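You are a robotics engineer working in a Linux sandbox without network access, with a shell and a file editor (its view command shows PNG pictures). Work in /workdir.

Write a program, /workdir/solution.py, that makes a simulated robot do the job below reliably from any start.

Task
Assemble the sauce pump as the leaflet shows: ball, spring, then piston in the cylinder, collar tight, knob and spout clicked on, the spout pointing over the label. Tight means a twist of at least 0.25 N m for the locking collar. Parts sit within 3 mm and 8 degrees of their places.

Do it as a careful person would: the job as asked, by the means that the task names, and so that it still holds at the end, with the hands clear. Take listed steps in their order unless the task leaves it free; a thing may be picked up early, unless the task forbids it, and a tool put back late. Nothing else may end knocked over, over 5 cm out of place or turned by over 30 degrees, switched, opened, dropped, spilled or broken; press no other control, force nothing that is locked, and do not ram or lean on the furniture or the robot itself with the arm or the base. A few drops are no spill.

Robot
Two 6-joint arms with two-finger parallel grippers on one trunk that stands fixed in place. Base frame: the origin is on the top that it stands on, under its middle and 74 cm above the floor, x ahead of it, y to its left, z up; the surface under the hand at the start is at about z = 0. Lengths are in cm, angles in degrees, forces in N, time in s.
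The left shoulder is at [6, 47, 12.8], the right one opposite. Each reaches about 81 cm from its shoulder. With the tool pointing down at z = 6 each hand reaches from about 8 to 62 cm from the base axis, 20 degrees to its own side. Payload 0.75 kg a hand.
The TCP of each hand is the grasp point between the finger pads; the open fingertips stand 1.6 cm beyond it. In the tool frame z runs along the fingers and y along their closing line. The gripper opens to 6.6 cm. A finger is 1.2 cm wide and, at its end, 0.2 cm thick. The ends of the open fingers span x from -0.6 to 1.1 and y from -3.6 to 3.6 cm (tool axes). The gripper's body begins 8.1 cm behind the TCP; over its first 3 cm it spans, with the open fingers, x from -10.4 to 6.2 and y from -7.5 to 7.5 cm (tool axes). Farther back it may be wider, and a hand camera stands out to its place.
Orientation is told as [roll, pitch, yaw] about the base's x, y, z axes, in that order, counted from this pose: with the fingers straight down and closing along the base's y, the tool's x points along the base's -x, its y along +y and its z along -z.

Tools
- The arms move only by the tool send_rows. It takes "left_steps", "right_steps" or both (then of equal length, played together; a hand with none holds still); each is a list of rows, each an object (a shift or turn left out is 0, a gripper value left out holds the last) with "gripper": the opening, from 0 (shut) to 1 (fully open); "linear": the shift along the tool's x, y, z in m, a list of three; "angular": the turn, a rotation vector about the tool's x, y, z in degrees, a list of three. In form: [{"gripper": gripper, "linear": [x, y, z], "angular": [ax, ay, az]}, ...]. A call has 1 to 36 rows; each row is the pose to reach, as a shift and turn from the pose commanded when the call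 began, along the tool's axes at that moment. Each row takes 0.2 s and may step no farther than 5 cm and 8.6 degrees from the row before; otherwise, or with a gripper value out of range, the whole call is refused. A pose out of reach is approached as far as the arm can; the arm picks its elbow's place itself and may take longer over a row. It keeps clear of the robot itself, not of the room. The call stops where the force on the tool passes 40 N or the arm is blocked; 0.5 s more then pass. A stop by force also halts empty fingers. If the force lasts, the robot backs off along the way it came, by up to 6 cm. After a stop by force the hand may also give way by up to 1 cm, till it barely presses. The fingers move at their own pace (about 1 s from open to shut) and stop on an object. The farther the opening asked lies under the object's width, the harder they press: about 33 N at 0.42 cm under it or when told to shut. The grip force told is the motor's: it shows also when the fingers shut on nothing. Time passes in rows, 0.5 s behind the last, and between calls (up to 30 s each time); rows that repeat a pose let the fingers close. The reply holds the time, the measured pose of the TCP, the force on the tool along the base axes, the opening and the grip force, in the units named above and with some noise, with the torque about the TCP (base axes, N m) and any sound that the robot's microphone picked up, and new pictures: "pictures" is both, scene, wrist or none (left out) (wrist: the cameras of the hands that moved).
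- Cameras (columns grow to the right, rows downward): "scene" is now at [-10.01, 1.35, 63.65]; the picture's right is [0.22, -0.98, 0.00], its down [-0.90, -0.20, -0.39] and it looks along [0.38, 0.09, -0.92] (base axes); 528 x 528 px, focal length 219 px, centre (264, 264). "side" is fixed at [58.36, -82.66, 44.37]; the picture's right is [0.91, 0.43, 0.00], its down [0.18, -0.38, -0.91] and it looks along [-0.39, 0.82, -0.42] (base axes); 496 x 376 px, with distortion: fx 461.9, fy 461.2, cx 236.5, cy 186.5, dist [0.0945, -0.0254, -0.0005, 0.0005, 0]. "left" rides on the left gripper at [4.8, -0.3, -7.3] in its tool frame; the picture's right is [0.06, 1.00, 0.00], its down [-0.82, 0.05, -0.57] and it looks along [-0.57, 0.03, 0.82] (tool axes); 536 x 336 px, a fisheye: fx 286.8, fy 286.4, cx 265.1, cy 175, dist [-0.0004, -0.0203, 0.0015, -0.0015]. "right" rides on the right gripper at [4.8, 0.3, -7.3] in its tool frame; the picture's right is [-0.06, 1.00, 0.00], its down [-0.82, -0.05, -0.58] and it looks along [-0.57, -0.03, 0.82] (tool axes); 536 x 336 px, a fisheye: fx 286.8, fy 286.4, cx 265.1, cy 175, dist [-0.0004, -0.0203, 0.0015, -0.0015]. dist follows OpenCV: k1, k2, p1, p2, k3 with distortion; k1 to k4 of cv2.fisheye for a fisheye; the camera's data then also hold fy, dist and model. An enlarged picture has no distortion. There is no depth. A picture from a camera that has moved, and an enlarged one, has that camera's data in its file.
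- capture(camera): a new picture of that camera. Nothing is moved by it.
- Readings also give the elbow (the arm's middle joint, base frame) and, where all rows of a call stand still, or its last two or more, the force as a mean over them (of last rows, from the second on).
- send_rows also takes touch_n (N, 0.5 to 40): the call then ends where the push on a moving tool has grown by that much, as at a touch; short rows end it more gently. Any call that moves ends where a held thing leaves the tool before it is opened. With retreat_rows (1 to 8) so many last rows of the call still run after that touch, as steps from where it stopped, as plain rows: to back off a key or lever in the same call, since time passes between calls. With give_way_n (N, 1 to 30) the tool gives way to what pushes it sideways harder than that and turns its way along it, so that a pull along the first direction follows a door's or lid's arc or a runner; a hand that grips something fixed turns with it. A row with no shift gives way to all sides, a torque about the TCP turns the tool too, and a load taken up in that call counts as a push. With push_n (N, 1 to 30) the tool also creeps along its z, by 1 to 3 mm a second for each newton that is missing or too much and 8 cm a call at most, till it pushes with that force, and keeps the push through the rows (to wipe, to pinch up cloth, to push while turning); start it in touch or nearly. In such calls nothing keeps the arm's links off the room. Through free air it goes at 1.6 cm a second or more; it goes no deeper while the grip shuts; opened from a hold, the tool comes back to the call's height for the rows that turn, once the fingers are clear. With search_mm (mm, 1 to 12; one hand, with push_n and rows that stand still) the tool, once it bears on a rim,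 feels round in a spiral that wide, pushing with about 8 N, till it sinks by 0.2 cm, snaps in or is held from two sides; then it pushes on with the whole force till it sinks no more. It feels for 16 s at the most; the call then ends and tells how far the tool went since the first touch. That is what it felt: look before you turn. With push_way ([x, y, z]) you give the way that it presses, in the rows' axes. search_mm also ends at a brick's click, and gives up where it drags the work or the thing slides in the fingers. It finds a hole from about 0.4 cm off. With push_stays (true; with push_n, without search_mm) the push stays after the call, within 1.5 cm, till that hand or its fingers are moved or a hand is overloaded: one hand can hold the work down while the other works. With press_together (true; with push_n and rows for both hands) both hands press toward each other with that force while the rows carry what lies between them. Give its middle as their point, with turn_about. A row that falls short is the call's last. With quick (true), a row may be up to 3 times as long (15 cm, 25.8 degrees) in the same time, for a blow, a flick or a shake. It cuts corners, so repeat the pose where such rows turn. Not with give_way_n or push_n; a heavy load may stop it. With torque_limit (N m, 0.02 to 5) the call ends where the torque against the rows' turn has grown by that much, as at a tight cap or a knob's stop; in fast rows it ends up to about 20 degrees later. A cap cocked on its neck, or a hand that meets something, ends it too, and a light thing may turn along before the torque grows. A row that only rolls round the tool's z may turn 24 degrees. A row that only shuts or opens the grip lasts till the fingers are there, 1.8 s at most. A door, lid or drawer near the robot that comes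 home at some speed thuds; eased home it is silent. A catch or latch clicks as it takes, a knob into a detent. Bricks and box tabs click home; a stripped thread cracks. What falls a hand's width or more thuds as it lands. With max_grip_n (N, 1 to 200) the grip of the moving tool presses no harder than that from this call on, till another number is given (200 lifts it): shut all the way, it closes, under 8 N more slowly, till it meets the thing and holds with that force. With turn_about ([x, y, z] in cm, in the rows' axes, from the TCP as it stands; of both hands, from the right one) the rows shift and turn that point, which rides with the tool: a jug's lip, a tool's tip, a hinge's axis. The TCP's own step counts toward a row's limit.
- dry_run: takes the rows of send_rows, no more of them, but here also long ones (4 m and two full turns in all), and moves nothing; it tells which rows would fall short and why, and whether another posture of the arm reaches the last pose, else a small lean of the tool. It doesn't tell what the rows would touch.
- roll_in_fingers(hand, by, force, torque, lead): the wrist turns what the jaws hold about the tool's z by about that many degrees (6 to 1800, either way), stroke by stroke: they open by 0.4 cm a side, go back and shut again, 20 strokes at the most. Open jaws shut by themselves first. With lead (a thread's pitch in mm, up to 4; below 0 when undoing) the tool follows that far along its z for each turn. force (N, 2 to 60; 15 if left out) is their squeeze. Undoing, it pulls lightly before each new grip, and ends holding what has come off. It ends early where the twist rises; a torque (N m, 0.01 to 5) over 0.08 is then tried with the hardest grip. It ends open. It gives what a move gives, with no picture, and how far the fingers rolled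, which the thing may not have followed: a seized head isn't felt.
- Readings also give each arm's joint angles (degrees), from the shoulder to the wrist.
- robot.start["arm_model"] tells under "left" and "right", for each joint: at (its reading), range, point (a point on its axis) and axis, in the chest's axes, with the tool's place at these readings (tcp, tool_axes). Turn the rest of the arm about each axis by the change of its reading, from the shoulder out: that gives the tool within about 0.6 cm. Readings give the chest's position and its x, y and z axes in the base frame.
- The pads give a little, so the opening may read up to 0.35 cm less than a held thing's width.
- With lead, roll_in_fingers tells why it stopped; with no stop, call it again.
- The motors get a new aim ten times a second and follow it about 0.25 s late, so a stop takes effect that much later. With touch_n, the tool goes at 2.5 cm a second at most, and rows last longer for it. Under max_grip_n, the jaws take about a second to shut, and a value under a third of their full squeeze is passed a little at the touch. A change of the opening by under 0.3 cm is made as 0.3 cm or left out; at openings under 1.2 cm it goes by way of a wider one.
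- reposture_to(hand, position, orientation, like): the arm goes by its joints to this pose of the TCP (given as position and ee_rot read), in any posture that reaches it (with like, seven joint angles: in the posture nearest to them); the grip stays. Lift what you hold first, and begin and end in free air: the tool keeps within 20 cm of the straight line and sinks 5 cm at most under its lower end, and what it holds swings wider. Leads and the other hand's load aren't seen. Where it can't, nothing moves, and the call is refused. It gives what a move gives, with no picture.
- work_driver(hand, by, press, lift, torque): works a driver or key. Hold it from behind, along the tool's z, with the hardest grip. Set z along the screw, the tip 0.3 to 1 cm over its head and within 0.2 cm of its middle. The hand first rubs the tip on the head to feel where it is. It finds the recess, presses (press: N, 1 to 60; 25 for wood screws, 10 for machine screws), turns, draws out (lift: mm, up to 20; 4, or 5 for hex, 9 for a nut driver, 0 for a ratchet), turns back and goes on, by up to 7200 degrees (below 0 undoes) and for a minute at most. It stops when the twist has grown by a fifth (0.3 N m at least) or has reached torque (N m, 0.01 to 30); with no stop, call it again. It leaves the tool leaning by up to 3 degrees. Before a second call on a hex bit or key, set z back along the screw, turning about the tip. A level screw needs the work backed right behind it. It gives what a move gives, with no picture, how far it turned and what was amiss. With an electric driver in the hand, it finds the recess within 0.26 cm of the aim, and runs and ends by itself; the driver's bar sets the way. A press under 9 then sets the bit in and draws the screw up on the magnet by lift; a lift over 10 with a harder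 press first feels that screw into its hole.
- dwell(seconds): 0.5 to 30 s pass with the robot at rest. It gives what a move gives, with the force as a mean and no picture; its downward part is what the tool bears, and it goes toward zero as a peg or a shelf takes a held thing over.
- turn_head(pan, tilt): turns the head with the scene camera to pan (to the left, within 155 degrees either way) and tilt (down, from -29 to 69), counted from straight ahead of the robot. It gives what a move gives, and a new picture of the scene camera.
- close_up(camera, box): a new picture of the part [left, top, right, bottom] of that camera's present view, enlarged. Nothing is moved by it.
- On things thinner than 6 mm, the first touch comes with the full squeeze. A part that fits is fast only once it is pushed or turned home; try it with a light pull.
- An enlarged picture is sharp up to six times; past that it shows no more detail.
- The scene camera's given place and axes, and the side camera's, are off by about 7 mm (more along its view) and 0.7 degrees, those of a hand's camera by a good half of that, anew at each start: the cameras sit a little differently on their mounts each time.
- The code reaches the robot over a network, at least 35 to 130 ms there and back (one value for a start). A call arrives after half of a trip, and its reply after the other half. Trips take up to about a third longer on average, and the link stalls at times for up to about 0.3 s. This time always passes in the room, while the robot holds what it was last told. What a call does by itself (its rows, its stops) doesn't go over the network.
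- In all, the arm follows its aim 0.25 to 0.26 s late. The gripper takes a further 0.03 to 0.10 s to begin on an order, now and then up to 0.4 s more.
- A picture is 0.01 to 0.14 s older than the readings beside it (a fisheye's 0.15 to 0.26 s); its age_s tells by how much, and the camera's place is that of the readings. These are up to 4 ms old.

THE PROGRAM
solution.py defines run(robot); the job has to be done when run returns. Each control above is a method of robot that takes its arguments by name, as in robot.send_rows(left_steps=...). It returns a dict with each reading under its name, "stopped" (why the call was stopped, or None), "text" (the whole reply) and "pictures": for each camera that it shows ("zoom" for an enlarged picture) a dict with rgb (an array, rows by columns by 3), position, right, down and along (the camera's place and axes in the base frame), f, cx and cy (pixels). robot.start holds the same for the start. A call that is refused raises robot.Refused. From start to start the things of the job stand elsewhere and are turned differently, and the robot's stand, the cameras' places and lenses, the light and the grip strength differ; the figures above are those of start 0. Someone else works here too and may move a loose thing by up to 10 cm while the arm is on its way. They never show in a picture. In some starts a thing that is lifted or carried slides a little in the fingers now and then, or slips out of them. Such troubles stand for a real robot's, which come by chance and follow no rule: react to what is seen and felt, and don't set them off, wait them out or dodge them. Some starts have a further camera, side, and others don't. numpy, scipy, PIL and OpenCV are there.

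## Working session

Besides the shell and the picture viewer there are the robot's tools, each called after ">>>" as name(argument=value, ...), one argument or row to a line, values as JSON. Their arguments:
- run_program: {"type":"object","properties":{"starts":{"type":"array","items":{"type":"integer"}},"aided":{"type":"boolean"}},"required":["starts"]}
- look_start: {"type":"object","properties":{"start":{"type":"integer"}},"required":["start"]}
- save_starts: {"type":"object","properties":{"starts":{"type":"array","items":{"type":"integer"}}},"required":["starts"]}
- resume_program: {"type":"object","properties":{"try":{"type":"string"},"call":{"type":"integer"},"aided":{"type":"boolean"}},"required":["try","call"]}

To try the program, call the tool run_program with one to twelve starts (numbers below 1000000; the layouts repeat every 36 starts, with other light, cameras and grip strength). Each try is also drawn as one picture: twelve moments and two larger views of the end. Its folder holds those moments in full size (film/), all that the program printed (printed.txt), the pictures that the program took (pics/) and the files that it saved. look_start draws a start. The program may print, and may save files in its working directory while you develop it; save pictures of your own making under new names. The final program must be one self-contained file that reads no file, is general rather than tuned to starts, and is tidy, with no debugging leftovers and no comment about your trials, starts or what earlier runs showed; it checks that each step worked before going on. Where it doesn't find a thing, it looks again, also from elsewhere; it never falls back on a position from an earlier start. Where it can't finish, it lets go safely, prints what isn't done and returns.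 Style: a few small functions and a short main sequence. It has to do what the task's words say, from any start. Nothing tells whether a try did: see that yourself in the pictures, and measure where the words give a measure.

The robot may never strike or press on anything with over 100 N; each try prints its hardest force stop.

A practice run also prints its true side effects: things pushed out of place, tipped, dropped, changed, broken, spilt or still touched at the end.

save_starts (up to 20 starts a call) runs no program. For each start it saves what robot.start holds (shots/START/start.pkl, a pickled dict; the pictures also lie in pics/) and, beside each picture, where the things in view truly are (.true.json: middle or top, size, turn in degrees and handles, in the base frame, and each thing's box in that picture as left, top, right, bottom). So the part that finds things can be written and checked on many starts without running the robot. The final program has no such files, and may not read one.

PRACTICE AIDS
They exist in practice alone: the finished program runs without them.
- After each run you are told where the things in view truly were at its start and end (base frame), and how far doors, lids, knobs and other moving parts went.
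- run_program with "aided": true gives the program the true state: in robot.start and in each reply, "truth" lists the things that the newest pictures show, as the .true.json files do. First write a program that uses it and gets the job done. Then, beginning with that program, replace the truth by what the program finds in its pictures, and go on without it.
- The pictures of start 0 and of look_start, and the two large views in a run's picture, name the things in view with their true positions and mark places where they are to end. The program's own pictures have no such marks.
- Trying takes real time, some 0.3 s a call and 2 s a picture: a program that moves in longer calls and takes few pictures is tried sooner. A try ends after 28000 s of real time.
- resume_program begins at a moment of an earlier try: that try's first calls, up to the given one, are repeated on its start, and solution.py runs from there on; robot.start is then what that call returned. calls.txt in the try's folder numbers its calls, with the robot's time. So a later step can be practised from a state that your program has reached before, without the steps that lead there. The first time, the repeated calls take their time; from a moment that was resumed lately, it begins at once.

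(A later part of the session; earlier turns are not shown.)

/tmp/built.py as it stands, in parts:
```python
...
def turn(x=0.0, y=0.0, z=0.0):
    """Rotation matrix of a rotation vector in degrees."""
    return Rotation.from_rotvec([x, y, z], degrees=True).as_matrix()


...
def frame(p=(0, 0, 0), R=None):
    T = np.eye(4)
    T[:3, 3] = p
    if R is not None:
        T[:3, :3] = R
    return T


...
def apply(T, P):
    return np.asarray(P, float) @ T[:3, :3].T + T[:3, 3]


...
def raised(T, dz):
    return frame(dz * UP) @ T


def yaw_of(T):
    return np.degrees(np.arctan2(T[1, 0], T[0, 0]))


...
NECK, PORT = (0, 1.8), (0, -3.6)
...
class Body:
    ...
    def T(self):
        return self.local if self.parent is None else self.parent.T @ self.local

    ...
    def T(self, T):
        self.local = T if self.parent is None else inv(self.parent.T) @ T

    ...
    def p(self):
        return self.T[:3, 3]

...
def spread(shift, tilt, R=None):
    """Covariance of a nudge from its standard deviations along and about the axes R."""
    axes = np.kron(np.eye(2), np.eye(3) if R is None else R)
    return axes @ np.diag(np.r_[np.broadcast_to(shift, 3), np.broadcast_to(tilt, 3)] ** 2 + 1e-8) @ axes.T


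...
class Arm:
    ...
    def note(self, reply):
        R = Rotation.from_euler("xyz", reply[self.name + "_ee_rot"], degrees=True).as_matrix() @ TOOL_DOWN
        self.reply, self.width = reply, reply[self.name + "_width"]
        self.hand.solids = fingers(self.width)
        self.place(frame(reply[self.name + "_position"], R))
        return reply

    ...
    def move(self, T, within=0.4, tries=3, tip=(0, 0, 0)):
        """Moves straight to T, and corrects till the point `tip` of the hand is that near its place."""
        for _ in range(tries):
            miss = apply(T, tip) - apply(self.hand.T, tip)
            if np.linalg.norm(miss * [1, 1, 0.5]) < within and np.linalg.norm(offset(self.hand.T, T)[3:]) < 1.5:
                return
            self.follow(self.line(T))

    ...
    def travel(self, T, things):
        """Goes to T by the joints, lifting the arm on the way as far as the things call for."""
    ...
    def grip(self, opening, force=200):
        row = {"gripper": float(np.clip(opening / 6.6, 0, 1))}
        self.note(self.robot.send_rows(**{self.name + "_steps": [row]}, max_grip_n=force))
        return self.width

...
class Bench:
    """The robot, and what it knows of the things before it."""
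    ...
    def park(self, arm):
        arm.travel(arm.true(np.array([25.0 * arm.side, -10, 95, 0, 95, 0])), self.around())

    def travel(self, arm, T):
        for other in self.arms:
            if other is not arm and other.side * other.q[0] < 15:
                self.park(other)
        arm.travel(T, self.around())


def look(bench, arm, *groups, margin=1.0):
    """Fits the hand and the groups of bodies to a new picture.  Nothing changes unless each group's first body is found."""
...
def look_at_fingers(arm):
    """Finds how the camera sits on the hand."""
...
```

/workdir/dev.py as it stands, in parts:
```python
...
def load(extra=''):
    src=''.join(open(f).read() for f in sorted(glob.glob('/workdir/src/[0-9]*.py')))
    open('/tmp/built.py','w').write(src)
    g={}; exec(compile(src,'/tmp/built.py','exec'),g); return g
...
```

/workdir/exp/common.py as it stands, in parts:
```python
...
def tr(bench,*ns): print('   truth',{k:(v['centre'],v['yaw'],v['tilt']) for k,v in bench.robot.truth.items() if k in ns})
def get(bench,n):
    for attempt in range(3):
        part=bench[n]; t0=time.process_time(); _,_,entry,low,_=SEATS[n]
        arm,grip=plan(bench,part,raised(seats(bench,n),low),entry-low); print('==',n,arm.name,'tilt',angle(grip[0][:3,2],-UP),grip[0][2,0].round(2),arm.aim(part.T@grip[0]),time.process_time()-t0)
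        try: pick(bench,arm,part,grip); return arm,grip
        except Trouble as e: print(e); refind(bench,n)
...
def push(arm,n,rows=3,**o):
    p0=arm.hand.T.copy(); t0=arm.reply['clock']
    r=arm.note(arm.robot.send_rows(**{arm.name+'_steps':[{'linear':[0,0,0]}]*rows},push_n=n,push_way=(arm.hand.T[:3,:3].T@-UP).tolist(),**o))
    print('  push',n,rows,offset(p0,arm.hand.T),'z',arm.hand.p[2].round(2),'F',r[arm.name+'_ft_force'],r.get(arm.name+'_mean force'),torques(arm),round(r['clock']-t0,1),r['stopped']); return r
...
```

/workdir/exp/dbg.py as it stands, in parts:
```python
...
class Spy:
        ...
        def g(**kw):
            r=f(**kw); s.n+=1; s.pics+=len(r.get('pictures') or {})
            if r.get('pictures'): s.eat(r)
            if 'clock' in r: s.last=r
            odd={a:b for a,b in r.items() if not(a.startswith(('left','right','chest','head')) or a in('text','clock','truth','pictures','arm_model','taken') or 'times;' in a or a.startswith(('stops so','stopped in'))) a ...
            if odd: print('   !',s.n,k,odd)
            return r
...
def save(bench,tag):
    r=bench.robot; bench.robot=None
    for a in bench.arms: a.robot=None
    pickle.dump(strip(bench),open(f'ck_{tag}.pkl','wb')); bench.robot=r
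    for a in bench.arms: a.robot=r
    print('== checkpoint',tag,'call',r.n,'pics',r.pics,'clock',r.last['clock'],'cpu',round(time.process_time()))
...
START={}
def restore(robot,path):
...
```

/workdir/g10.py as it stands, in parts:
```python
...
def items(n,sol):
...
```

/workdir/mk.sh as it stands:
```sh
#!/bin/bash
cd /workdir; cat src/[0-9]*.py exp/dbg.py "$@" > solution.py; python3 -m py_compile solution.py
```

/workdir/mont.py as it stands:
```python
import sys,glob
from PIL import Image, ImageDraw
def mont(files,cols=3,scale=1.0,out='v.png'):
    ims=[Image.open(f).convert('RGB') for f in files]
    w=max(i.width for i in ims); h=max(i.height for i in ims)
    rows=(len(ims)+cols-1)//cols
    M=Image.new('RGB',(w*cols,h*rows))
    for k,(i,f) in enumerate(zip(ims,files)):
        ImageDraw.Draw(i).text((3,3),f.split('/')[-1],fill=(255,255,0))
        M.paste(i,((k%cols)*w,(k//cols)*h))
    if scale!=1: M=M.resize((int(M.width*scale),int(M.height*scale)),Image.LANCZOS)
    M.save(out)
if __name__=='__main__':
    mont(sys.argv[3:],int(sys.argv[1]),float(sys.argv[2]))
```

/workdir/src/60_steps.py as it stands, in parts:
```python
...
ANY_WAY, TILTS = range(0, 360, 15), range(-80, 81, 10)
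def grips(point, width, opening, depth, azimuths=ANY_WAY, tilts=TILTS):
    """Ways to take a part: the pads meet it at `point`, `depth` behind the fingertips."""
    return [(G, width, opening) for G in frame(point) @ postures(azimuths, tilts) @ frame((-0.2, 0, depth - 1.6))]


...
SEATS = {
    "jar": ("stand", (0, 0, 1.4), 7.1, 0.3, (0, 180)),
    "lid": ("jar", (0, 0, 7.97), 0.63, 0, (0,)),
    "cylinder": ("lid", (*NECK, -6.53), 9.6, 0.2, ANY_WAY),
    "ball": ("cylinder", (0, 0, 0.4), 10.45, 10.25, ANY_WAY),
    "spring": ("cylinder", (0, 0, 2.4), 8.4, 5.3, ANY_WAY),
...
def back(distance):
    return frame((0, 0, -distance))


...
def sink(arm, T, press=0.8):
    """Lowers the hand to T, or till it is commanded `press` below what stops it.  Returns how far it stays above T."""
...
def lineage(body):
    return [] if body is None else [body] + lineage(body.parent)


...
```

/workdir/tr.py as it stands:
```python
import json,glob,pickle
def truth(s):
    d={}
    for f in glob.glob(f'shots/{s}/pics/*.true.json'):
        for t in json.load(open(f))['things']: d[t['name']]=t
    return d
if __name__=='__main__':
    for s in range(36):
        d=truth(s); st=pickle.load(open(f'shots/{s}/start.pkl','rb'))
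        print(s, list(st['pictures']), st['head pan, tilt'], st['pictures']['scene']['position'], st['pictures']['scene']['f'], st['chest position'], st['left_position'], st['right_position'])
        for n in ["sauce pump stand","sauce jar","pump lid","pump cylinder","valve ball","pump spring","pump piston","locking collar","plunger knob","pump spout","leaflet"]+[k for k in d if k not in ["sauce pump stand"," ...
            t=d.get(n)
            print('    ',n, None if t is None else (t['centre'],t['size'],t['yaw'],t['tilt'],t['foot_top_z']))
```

```bash
cd /workdir && cat > exp/s4.py <<'EOF'
SEATS['spout']=('lid',(*PORT,0.65),1.25,0,ANY_WAY)
def roll(arm,by,step,dz=0,**o):
    n=int(np.ceil(abs(by)/step)); q0=arm.q[5]; p0=arm.hand.p.copy(); t0=arm.reply['clock']
    r=arm.note(arm.robot.send_rows(**{arm.name+'_steps':[{'linear':[0,0,dz/100*(k+1)/n],'angular':[0,0,by*(k+1)/n]} for k in range(n)]},**o))
    print('  roll',by,'got',round(arm.q[5]-q0,1),'q',arm.q[5].round(),arm.hand.p-p0,'F',r[arm.name+'_ft_force'],'M',r[arm.name+'_ft_torque'],'w',arm.width,r[arm.name+'_gripper_force'],round(r['clock']-t0,1),r['stopped']); return r
def run(robot):
    robot=Spy(robot); bench=restore(robot,'/workdir/runs/027_start7/ck_spout_free.pkl'); arm=bench.arms[1]; part=bench['spout']; lid=bench['lid']
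    part.T=frame(apply(lid.T,(*PORT,0.8)),turn(z=yaw_of(part.T))); part.spread=spread(0.1,[0.5,0.5,4])
    G=grips((0,0,5.3),1.04,3,0.7,(90,),(0,))[0][0]@frame((0.2,0,0))
    arm.move(raised(arm.hand.T,10))
    bench.travel(arm,part.T@G@back(6)); arm.grip(3)
    look(bench,arm,lineage(lid)+[part]); tr(bench,'spout','lid')
    arm.move(part.T@G@back(2.5),0.15); look(bench,arm,lineage(lid)+[part]); sink(arm,part.T@G); print(arm.grip(0))
    save(bench,'top')
    for k in range(6):
        roll(arm,-15,5,pictures='wrist'); tr(bench,'spout','lid')
    save(bench,'turned')
    for n,o in ((3,{}),(8,{}),(12,{}),(16,{}),(20,{}),(25,{})):
        r=push(arm,n,8,pictures='wrist',**o); tr(bench,'spout','lid')
        if r.get('heard'): break
    save(bench,'pushed')
EOF
./mk.sh exp/common.py exp/s4.py
```

```text
(no output)
```

>>> resume_program(
  try="027_start7",
  call=531,
  aided=true,
)

```text
start 7: the program ran to its end; ended at 949 s after 23 calls; force stops 0; side effects: pump spout is still touched; picture: runs/028_start7/film.png
truly, at the start (base frame, cm): sauce pump stand middle [20.3, -3.0, 4.3], turned 60.0 degrees; sauce jar middle [43.8, 1.8, 4.3], turned -148.0 degrees; pump lid middle [26.3, 29.4, 1.6], turned -68.0 degrees; pump cylinder middle [14.6, -20.0, 5.4], turned 53.0 degrees; valve ball middle [28.5, -28.0, 2.8], turned -90.0 degrees; pump spring middle [38.3, -16.6, 2.4], turned -155.0 degrees; pump piston middle [41.8, -21.2, 3.9], turned 18.0 degrees; locking collar middle [24.3, 11.0, 1.4], turned -166.0 degrees; plunger knob middle [34.3, 17.0, 1.4], turned -161.0 degrees; pump spout middle [20.5, -31.6, 0.9], turned -20.0 degrees; leaflet middle [58.8, -31.1, 13.3], turned -89.0 degrees
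truly, at the end (base frame, cm): sauce pump stand middle [20.4, -2.9, 4.3], turned 59.0 degrees; sauce jar middle [20.4, -2.9, 5.7], turned -120.0 degrees; pump lid middle [20.5, -2.9, 10.9], turned 61.0 degrees; pump cylinder middle [19.0, -2.0, 8.2], turned 45.0 degrees; pump piston middle [19.0, -2.0, 13.9], turned 132.0 degrees; locking collar middle [19.0, -2.0, 12.8], turned 168.0 degrees; plunger knob middle [19.0, -2.0, 18.1], turned 71.0 degrees; pump spout middle [26.1, -6.2, 13.5], turned 57.0 degrees; tined rotor middle [31.0, 85.5, 6.1], turned -90.0 degrees; leaflet middle [58.8, -31.1, 13.3], turned -89.0 degrees
 look0 #7 r ok hand[-0.1   0.   -0.03  0.01  0.13  0.37] 0.3s lid:0.76/171[-0.21 -0.02  0.19] t0/0 jar:0.00/0[-0.26  0.03  0.17] t0/0 stand:0.75/47[-0.19  0.12  0.11] t0/0 spout:0.53/133[-0.12  0.03  0.12] t0/0
   truth {'lid': ([20.5, -2.8, 10.9], 59.0, 0), 'spout': ([22.2, -7.2, 13.5], -29.0, 0)}
 look1 #10 r ok hand[-0.03  0.06  0.03  0.1  -0.07  0.02] 0.3s lid:0.84/138[-0.19  0.01  0.17] t0/0 jar:0.00/0[-0.25  0.05  0.15] t0/0 stand:0.79/44[-0.18  0.13  0.1 ] t0/0 spout:0.54/129[-0.12  0.06  0.1 ] t0/0
1.0
== checkpoint top call 16 pics 2 clock 939.8 cpu 1
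   ! 17 send_rows {'heard': 'pop'}
  roll -15 got -14.6 q -11.0 [ 0.05 -0.01 -0.01] F [-1.3, -3.5, 5.3] M [0.11, -0.04, -0.06] w 1.0 23.7 1.2 None
   truth {'lid': ([20.5, -2.9, 10.8], 61.0, 0), 'spout': ([22.8, -7.4, 13.5], -19.0, 0)}
  roll -15 got -14.9 q -26.0 [-0.01 -0.01  0.  ] F [-0.2, -0.8, 5.8] M [0.03, 0.04, -0.05] w 1.0 23.0 1.2 None
   truth {'lid': ([20.5, -2.9, 10.8], 61.0, 0), 'spout': ([23.6, -7.6, 13.5], -4.0, 0)}
  roll -15 got -14.8 q -40.0 [-0.02 -0.   -0.01] F [-1.0, -5.3, 2.9] M [0.38, -0.13, -0.04] w 1.0 23.0 1.2 None
   truth {'lid': ([20.5, -2.9, 10.8], 61.0, 0), 'spout': ([24.3, -7.5, 13.5], 11.0, 0)}
  roll -15 got -15.1 q -56.0 [-0.01 -0.    0.01] F [-0.3, -2.4, 7.0] M [0.02, 0.06, -0.08] w 1.0 22.9 1.1 None
   truth {'lid': ([20.5, -2.9, 10.8], 61.0, 0), 'spout': ([25.0, -7.3, 13.5], 26.0, 1)}
  roll -15 got -14.9 q -71.0 [-0.01  0.01 -0.01] F [1.0, 0.1, 8.3] M [-0.18, 0.12, -0.1] w 1.0 22.9 1.2 None
   truth {'lid': ([20.5, -2.9, 10.8], 61.0, 0), 'spout': ([25.7, -6.9, 13.5], 41.0, 1)}
  roll -15 got -15.1 q -86.0 [-0.01  0.02 -0.  ] F [-0.6, -1.9, 6.3] M [-0.06, 0.13, -0.11] w 1.0 22.8 1.2 None
   truth {'lid': ([20.5, -2.9, 10.8], 61.0, 0), 'spout': ([26.2, -6.2, 13.5], 57.0, 1)}
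== checkpoint turned call 22 pics 8 clock 946.9 cpu 1
   ! 23 send_rows {'heard': 'snap'}
  push 3 8 [-0.04  0.02 -0.01  0.   -0.    0.2 ] z 16.42 F [-1.1, -2.2, 8.7] [-0.11, -1.25, 8.12] [ 0.02 -4.19 -2.13] 2.2 None
   truth {'lid': ([20.5, -2.9, 10.9], 61.0, 0), 'spout': ([26.1, -6.2, 13.5], 57.0, 1)}
== checkpoint pushed call 23 pics 9 clock 949.1 cpu 1
```

```bash
cd /workdir && grep -n "heard\|!" runs/026_start7/printed.txt runs/027_start7/printed.txt | cut -c1-200; grep -n -i "snap\|pop\|heard" runs/028_start7/calls.txt | head; ls runs/028_start7 runs/028_start7/pics | head -40; python3 mont.py 3 1 runs/028_start7/look00[0-1].jpg runs/027_start7/look000.jpg
```

```text
runs/026_start7/printed.txt:36:   ! 44 send_rows {'the right tool went since the first touch': [0.11, 0.03, -0.05]}
runs/028_start7:
calls.txt
ck_pushed.pkl
ck_top.pkl
ck_turned.pkl
film
film.png
look000.jpg
look000.pkl
look001.jpg
look001.pkl
moves.txt
pics
printed.txt
solution.py

runs/028_start7/pics:
596_zoom.json
596_zoom.png
603_zoom.json
603_zoom.png
606_zoom.json
606_zoom.png
613_right.json
613_right.png
614_right.json
614_right.png
615_right.json
615_right.png
616_right.json
616_right.png
617_right.json
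617_right.png
618_right.json
618_right.png
619_right.json
619_right.png
```

View /workdir/v.png

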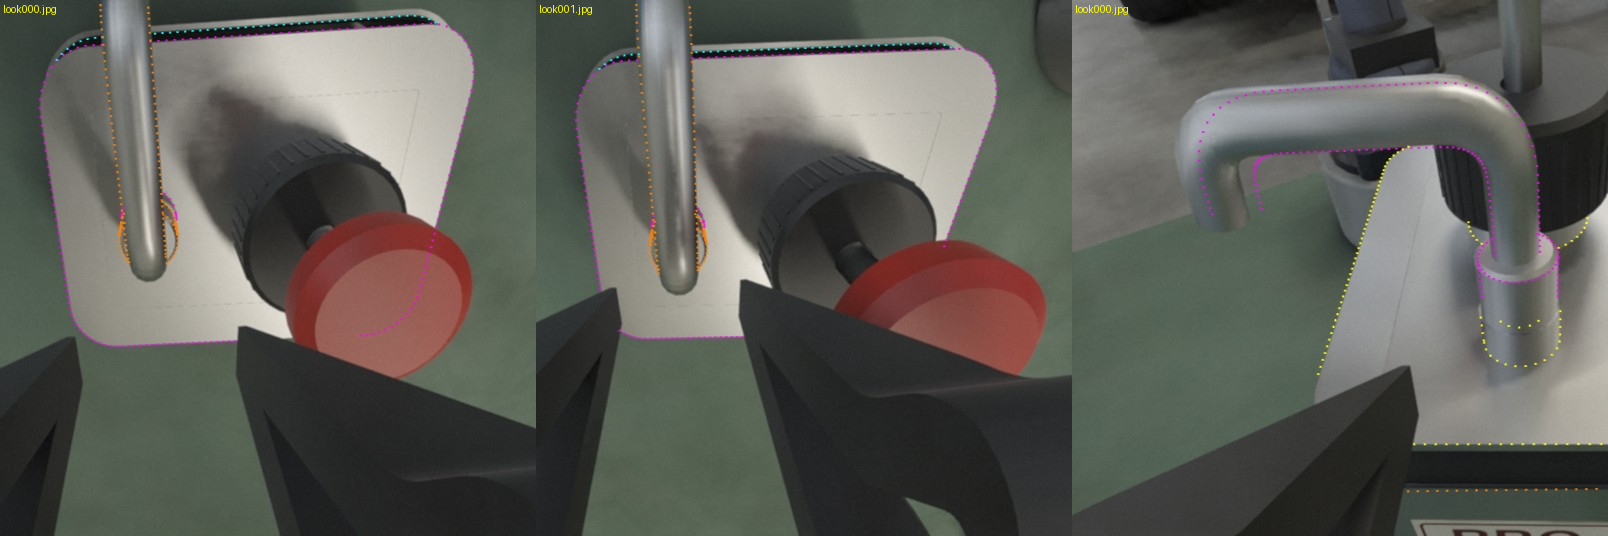

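View /workdir/runs/028_start7/film.png

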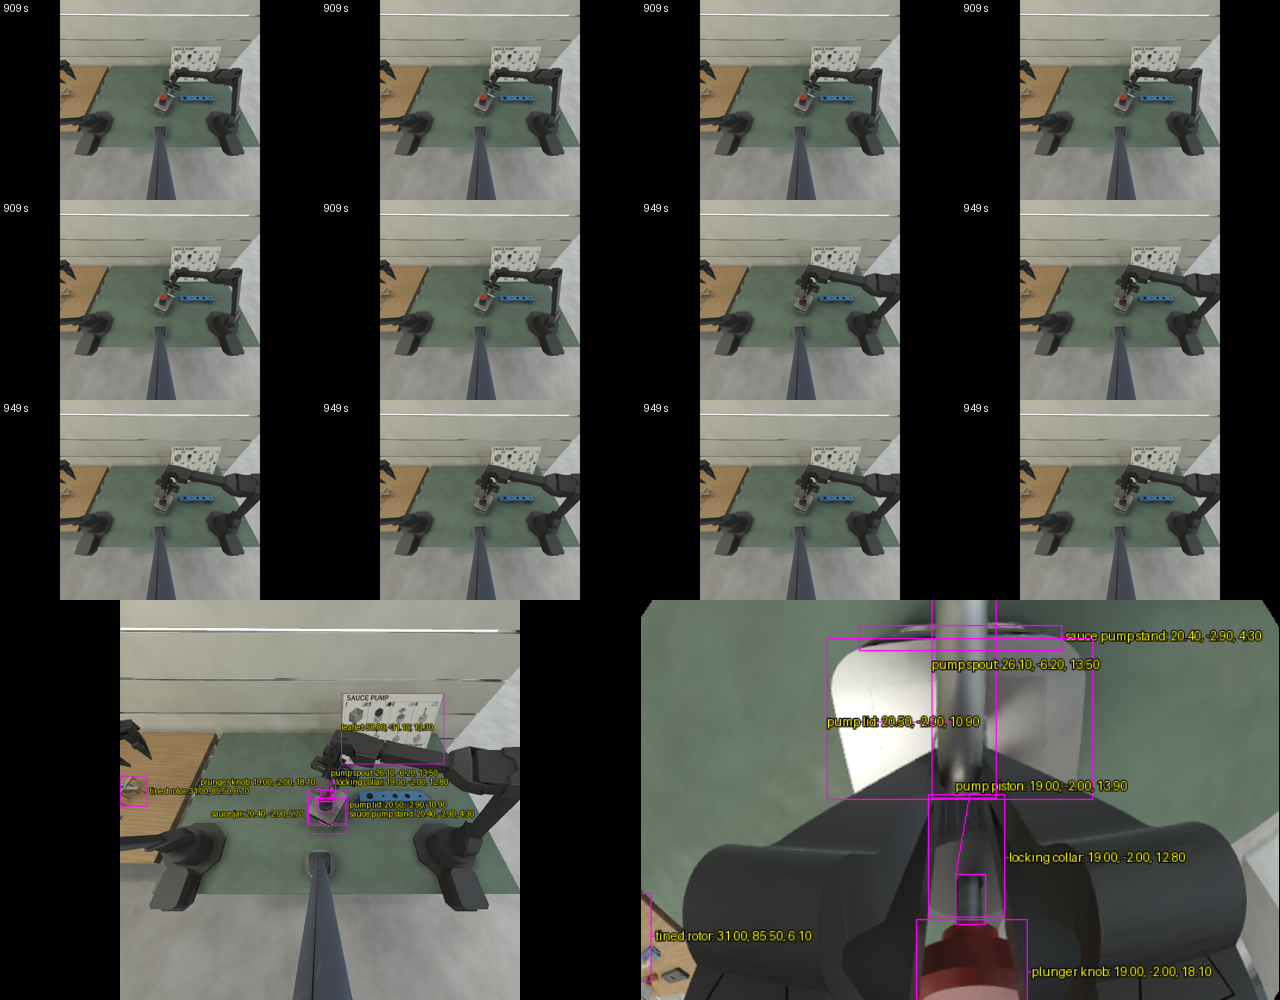

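```bash
cd /workdir && python3 - <<'EOF'
from tr import *
import numpy as np
A={}
for s in range(36):
    d=truth(s)
    for n,t in d.items(): A.setdefault(n,[]).append((s,*t['centre'],t['yaw'],t['tilt']))
for n,v in A.items():
    v=np.array(v); print(n,len(v),v[:,1:4].min(0),v[:,1:4].max(0),'tilts',sorted(set(v[:,5])), 'missing',[s for s in range(36) if s not in v[:,0]] if len(v)>20 else '')
for s in range(36):
    d=truth(s); g=lambda n:(d[n]['centre'],d[n]['yaw'],d[n]['tilt']) if n in d else None
    print(s,g('sauce pump stand')[:2],'ball',g('valve ball'),'spout',g('pump spout'),'leaf',g('leaflet')[:2])
EOF
python3 -c "
import json;d=json.load(open('/workdir/runs/028_start7/pics/603_zoom.json'));print(d)"
```

```text
sauce pump stand 36 [ 11.8 -26.    4.3] [48.3 30.9  4.3] tilts [np.float64(0.0)] missing []
sauce jar 36 [  2.5 -21.2   4.3] [47.  55.1  4.3] tilts [np.float64(0.0)] missing []
pump lid 36 [ 6.  -3.2  1.6] [53.1 48.6  1.6] tilts [np.float64(0.0)] missing []
pump cylinder 36 [  5.6 -53.4   5.4] [49.9  5.7  5.4] tilts [np.float64(0.0)] missing []
valve ball 36 [ 23.5 -28.    2.8] [ 28.5 -13.    2.8] tilts [np.float64(0.0)] missing []
pump spring 36 [  7.2 -50.4   2.4] [46.  10.5  2.4] tilts [np.float64(0.0)] missing []
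pump piston 36 [  6.7 -44.6   3.9] [45.6  1.7  3.9] tilts [np.float64(0.0)] missing []
locking collar 36 [5.  7.  1.4] [55.2 55.1  1.4] tilts [np.float64(0.0)] missing []
plunger knob 36 [1.8 3.9 1.4] [56.6 55.4  1.4] tilts [np.float64(0.0)] missing []
pump spout 36 [  1.  -53.6   0.9] [39.6 -6.1  4.3] tilts [np.float64(2.0), np.float64(43.0), np.float64(97.0), np.float64(100.0)] missing []
leaflet 36 [ 47.8 -40.7  13.3] [ 61.1 -17.4  13.3] tilts [np.float64(0.0)] missing []
0 ([37.2, -12.0, 4.3], -108.0) ball ([28.5, -28.0, 2.8], -90.0, 0) spout ([39.0, -28.3, 0.9], 104.0, 97) leaf ([59.9, -23.9, 13.3], -92.0)
1 ([28.9, -4.5, 4.3], -5.0) ball ([23.5, -28.0, 2.8], -90.0, 0) spout ([11.7, -27.5, 0.9], -134.0, 97) leaf ([47.8, -20.3, 13.3], -94.0)
2 ([18.7, -4.7, 4.3], -101.0) ball ([28.5, -28.0, 2.8], -90.0, 0) spout ([35.2, -37.1, 0.9], -15.0, 97) leaf ([53.8, -34.0, 13.3], -93.0)
3 ([27.3, -7.3, 4.3], -79.0) ball ([28.5, -28.0, 2.8], -90.0, 0) spout ([39.6, -18.5, 0.9], -80.0, 97) leaf ([58.3, -30.7, 13.3], -90.0)
4 ([11.8, -26.0, 4.3], 19.0) ball ([28.5, -28.0, 2.8], -90.0, 0) spout ([25.4, -53.6, 0.9], 65.0, 97) leaf ([60.0, -27.2, 13.3], -90.0)
5 ([22.0, 4.6, 4.3], -167.0) ball ([28.5, -28.0, 2.8], -90.0, 0) spout ([25.8, -34.4, 1.4], 113.0, 43) leaf ([54.1, -24.8, 13.3], -88.0)
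6 ([23.2, 9.7, 4.3], -24.0) ball ([28.5, -18.0, 2.8], -90.0, 0) spout ([35.2, -27.8, 0.9], -144.0, 97) leaf ([55.7, -25.4, 13.3], -95.0)
7 ([20.3, -3.0, 4.3], 60.0) ball ([28.5, -28.0, 2.8], -90.0, 0) spout ([20.5, -31.6, 0.9], -20.0, 97) leaf ([58.8, -31.1, 13.3], -89.0)
8 ([18.6, -9.7, 4.3], -7.0) ball ([28.5, -28.0, 2.8], -90.0, 0) spout ([24.5, -43.0, 4.3], 178.0, 2) leaf ([51.5, -40.7, 13.3], -88.0)
9 ([21.9, -1.1, 4.3], 162.0) ball ([23.5, -23.0, 2.8], -90.0, 0) spout ([33.5, -21.6, 0.9], 131.0, 97) leaf ([52.7, -22.0, 13.3], -82.0)
10 ([17.2, -20.2, 4.3], -132.0) ball ([28.5, -18.0, 2.8], -90.0, 0) spout ([35.5, -7.1, 0.9], -100.0, 97) leaf ([58.3, -18.5, 13.3], -94.0)
11 ([29.5, -6.6, 4.3], -88.0) ball ([28.5, -28.0, 2.8], -90.0, 0) spout ([35.5, -29.7, 0.9], -113.0, 97) leaf ([57.7, -27.3, 13.3], -92.0)
12 ([19.3, -4.4, 4.3], 126.0) ball ([28.5, -28.0, 2.8], -90.0, 0) spout ([35.6, -50.9, 0.9], -142.0, 97) leaf ([56.1, -24.3, 13.3], -89.0)
13 ([14.8, 1.0, 4.3], 179.0) ball ([23.5, -23.0, 2.8], -90.0, 0) spout ([31.6, -25.1, 0.9], -27.0, 97) leaf ([52.1, -29.4, 13.3], -96.0)
14 ([18.0, -8.0, 4.3], 2.0) ball ([28.5, -28.0, 2.8], -90.0, 0) spout ([22.2, -23.9, 0.9], -16.0, 97) leaf ([54.8, -26.1, 13.3], -99.0)
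15 ([18.0, -1.3, 4.3], -172.0) ball ([23.5, -23.0, 2.8], -90.0, 0) spout ([16.2, -31.1, 0.9], 116.0, 97) leaf ([52.9, -20.8, 13.3], -84.0)
16 ([36.6, -10.9, 4.3], -28.0) ball ([28.5, -28.0, 2.8], -90.0, 0) spout ([31.7, -37.7, 2.0], -19.0, 100) leaf ([57.9, -32.8, 13.3], -95.0)
17 ([35.0, -8.7, 4.3], -102.0) ball ([28.5, -28.0, 2.8], -90.0, 0) spout ([22.9, -45.4, 0.9], -152.0, 97) leaf ([58.8, -23.0, 13.3], -93.0)
18 ([14.6, 0.7, 4.3], 172.0) ball ([28.5, -18.0, 2.8], -90.0, 0) spout ([35.0, -10.0, 0.9], -148.0, 97) leaf ([52.0, -23.3, 13.3], -88.0)
19 ([48.3, 2.5, 4.3], 91.0) ball ([28.5, -28.0, 2.8], -90.0, 0) spout ([36.2, -28.1, 0.9], -158.0, 97) leaf ([55.4, -28.7, 13.3], -96.0)
20 ([24.7, -5.8, 4.3], 142.0) ball ([28.5, -28.0, 2.8], -90.0, 0) spout ([18.4, -38.4, 0.9], 91.0, 97) leaf ([56.1, -37.3, 13.3], -89.0)
21 ([20.8, 30.9, 4.3], -40.0) ball ([28.5, -18.0, 2.8], -90.0, 0) spout ([32.8, -8.1, 0.9], 46.0, 97) leaf ([59.4, -19.7, 13.3], -94.0)
22 ([23.6, 12.2, 4.3], 15.0) ball ([28.5, -18.0, 2.8], -90.0, 0) spout ([23.5, -39.9, 0.9], 131.0, 97) leaf ([54.3, -23.8, 13.3], -95.0)
23 ([28.6, 9.3, 4.3], 88.0) ball ([23.5, -13.0, 2.8], -90.0, 0) spout ([12.8, -6.1, 0.9], 116.0, 97) leaf ([50.9, -17.5, 13.3], -97.0)
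24 ([19.6, -3.2, 4.3], 131.0) ball ([28.5, -23.0, 2.8], -90.0, 0) spout ([37.1, -24.1, 0.9], 101.0, 97) leaf ([56.5, -28.0, 13.3], -96.0)
25 ([22.5, 8.2, 4.3], -125.0) ball ([28.5, -18.0, 2.8], -90.0, 0) spout ([37.3, -28.8, 0.9], -90.0, 97) leaf ([60.8, -19.1, 13.3], -89.0)
26 ([27.1, 12.3, 4.3], -92.0) ball ([28.5, -18.0, 2.8], -90.0, 0) spout ([10.7, -30.6, 0.9], 45.0, 97) leaf ([59.1, -19.6, 13.3], -83.0)
27 ([19.0, 25.8, 4.3], -94.0) ball ([28.5, -18.0, 2.8], -90.0, 0) spout ([18.3, -14.9, 0.9], 35.0, 97) leaf ([56.8, -17.4, 13.3], -83.0)
28 ([34.8, 10.5, 4.3], 118.0) ball ([28.5, -18.0, 2.8], -90.0, 0) spout ([29.7, -42.8, 0.9], 167.0, 97) leaf ([55.7, -22.4, 13.3], -75.0)
29 ([24.2, -0.1, 4.3], 92.0) ball ([23.5, -23.0, 2.8], -90.0, 0) spout ([1.0, -13.0, 0.9], 73.0, 97) leaf ([49.1, -27.5, 13.3], -85.0)
30 ([24.5, -2.0, 4.3], -137.0) ball ([28.5, -28.0, 2.8], -90.0, 0) spout ([33.6, -37.5, 0.9], 20.0, 97) leaf ([55.4, -31.3, 13.3], -95.0)
31 ([16.6, -6.6, 4.3], 108.0) ball ([28.5, -28.0, 2.8], -90.0, 0) spout ([36.8, -40.2, 0.9], -56.0, 97) leaf ([55.7, -20.0, 13.3], -83.0)
32 ([22.5, -7.0, 4.3], 17.0) ball ([28.5, -28.0, 2.8], -90.0, 0) spout ([35.6, -29.2, 0.9], -150.0, 97) leaf ([58.0, -22.3, 13.3], -93.0)
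33 ([36.1, -12.1, 4.3], 66.0) ball ([28.5, -28.0, 2.8], -90.0, 0) spout ([35.6, -32.7, 0.9], -148.0, 97) leaf ([58.3, -26.5, 13.3], -84.0)
34 ([23.0, 2.2, 4.3], -86.0) ball ([28.5, -23.0, 2.8], -90.0, 0) spout ([38.3, -22.1, 0.9], 93.0, 97) leaf ([61.1, -24.0, 13.3], -89.0)
35 ([42.2, 8.6, 4.3], 87.0) ball ([28.5, -28.0, 2.8], -90.0, 0) spout ([32.2, -45.7, 0.9], 136.0, 97) leaf ([53.6, -36.7, 13.3], -87.0)
{'position': [20.95, -9.28, 30.93], 'right': [-0.856, 0.5161, -0.0291], 'down': [0.4039, 0.703, 0.5855], 'along': [0.3226, 0.4894, -0.8102], 'f': 527.2, 'cx': 152.3, 'cy': 427.6, 'age_s': 0.162}
```

```bash
cd /workdir && cat > exp/d1.py <<'EOF'
def enc(p): p=dict(p); p['rgb']=cv2.imencode('.png',p['rgb'])[1]; return p
def run(robot):
    robot=Spy(robot); START['s']=robot.start
    bench=Bench(robot)
    for a in bench.arms: look_at_fingers(a)
    for a in bench.arms: bench.park(a)
    out=dict(scene=enc(robot.turn_head(pan=0,tilt=60)['pictures']['scene']),tiles=[],hand=[])
    for top in (132,264):
        for left in (0,132,264,396): out['tiles'].append(enc(robot.close_up(camera='scene',box=[left,top,left+132,top+132])['pictures']['zoom']))
    out['truth']=dict(robot.truth)
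    pickle.dump(out,open('d.pkl','wb'))
EOF
./mk.sh exp/common.py exp/d1.py
```

```text
(no output)
```

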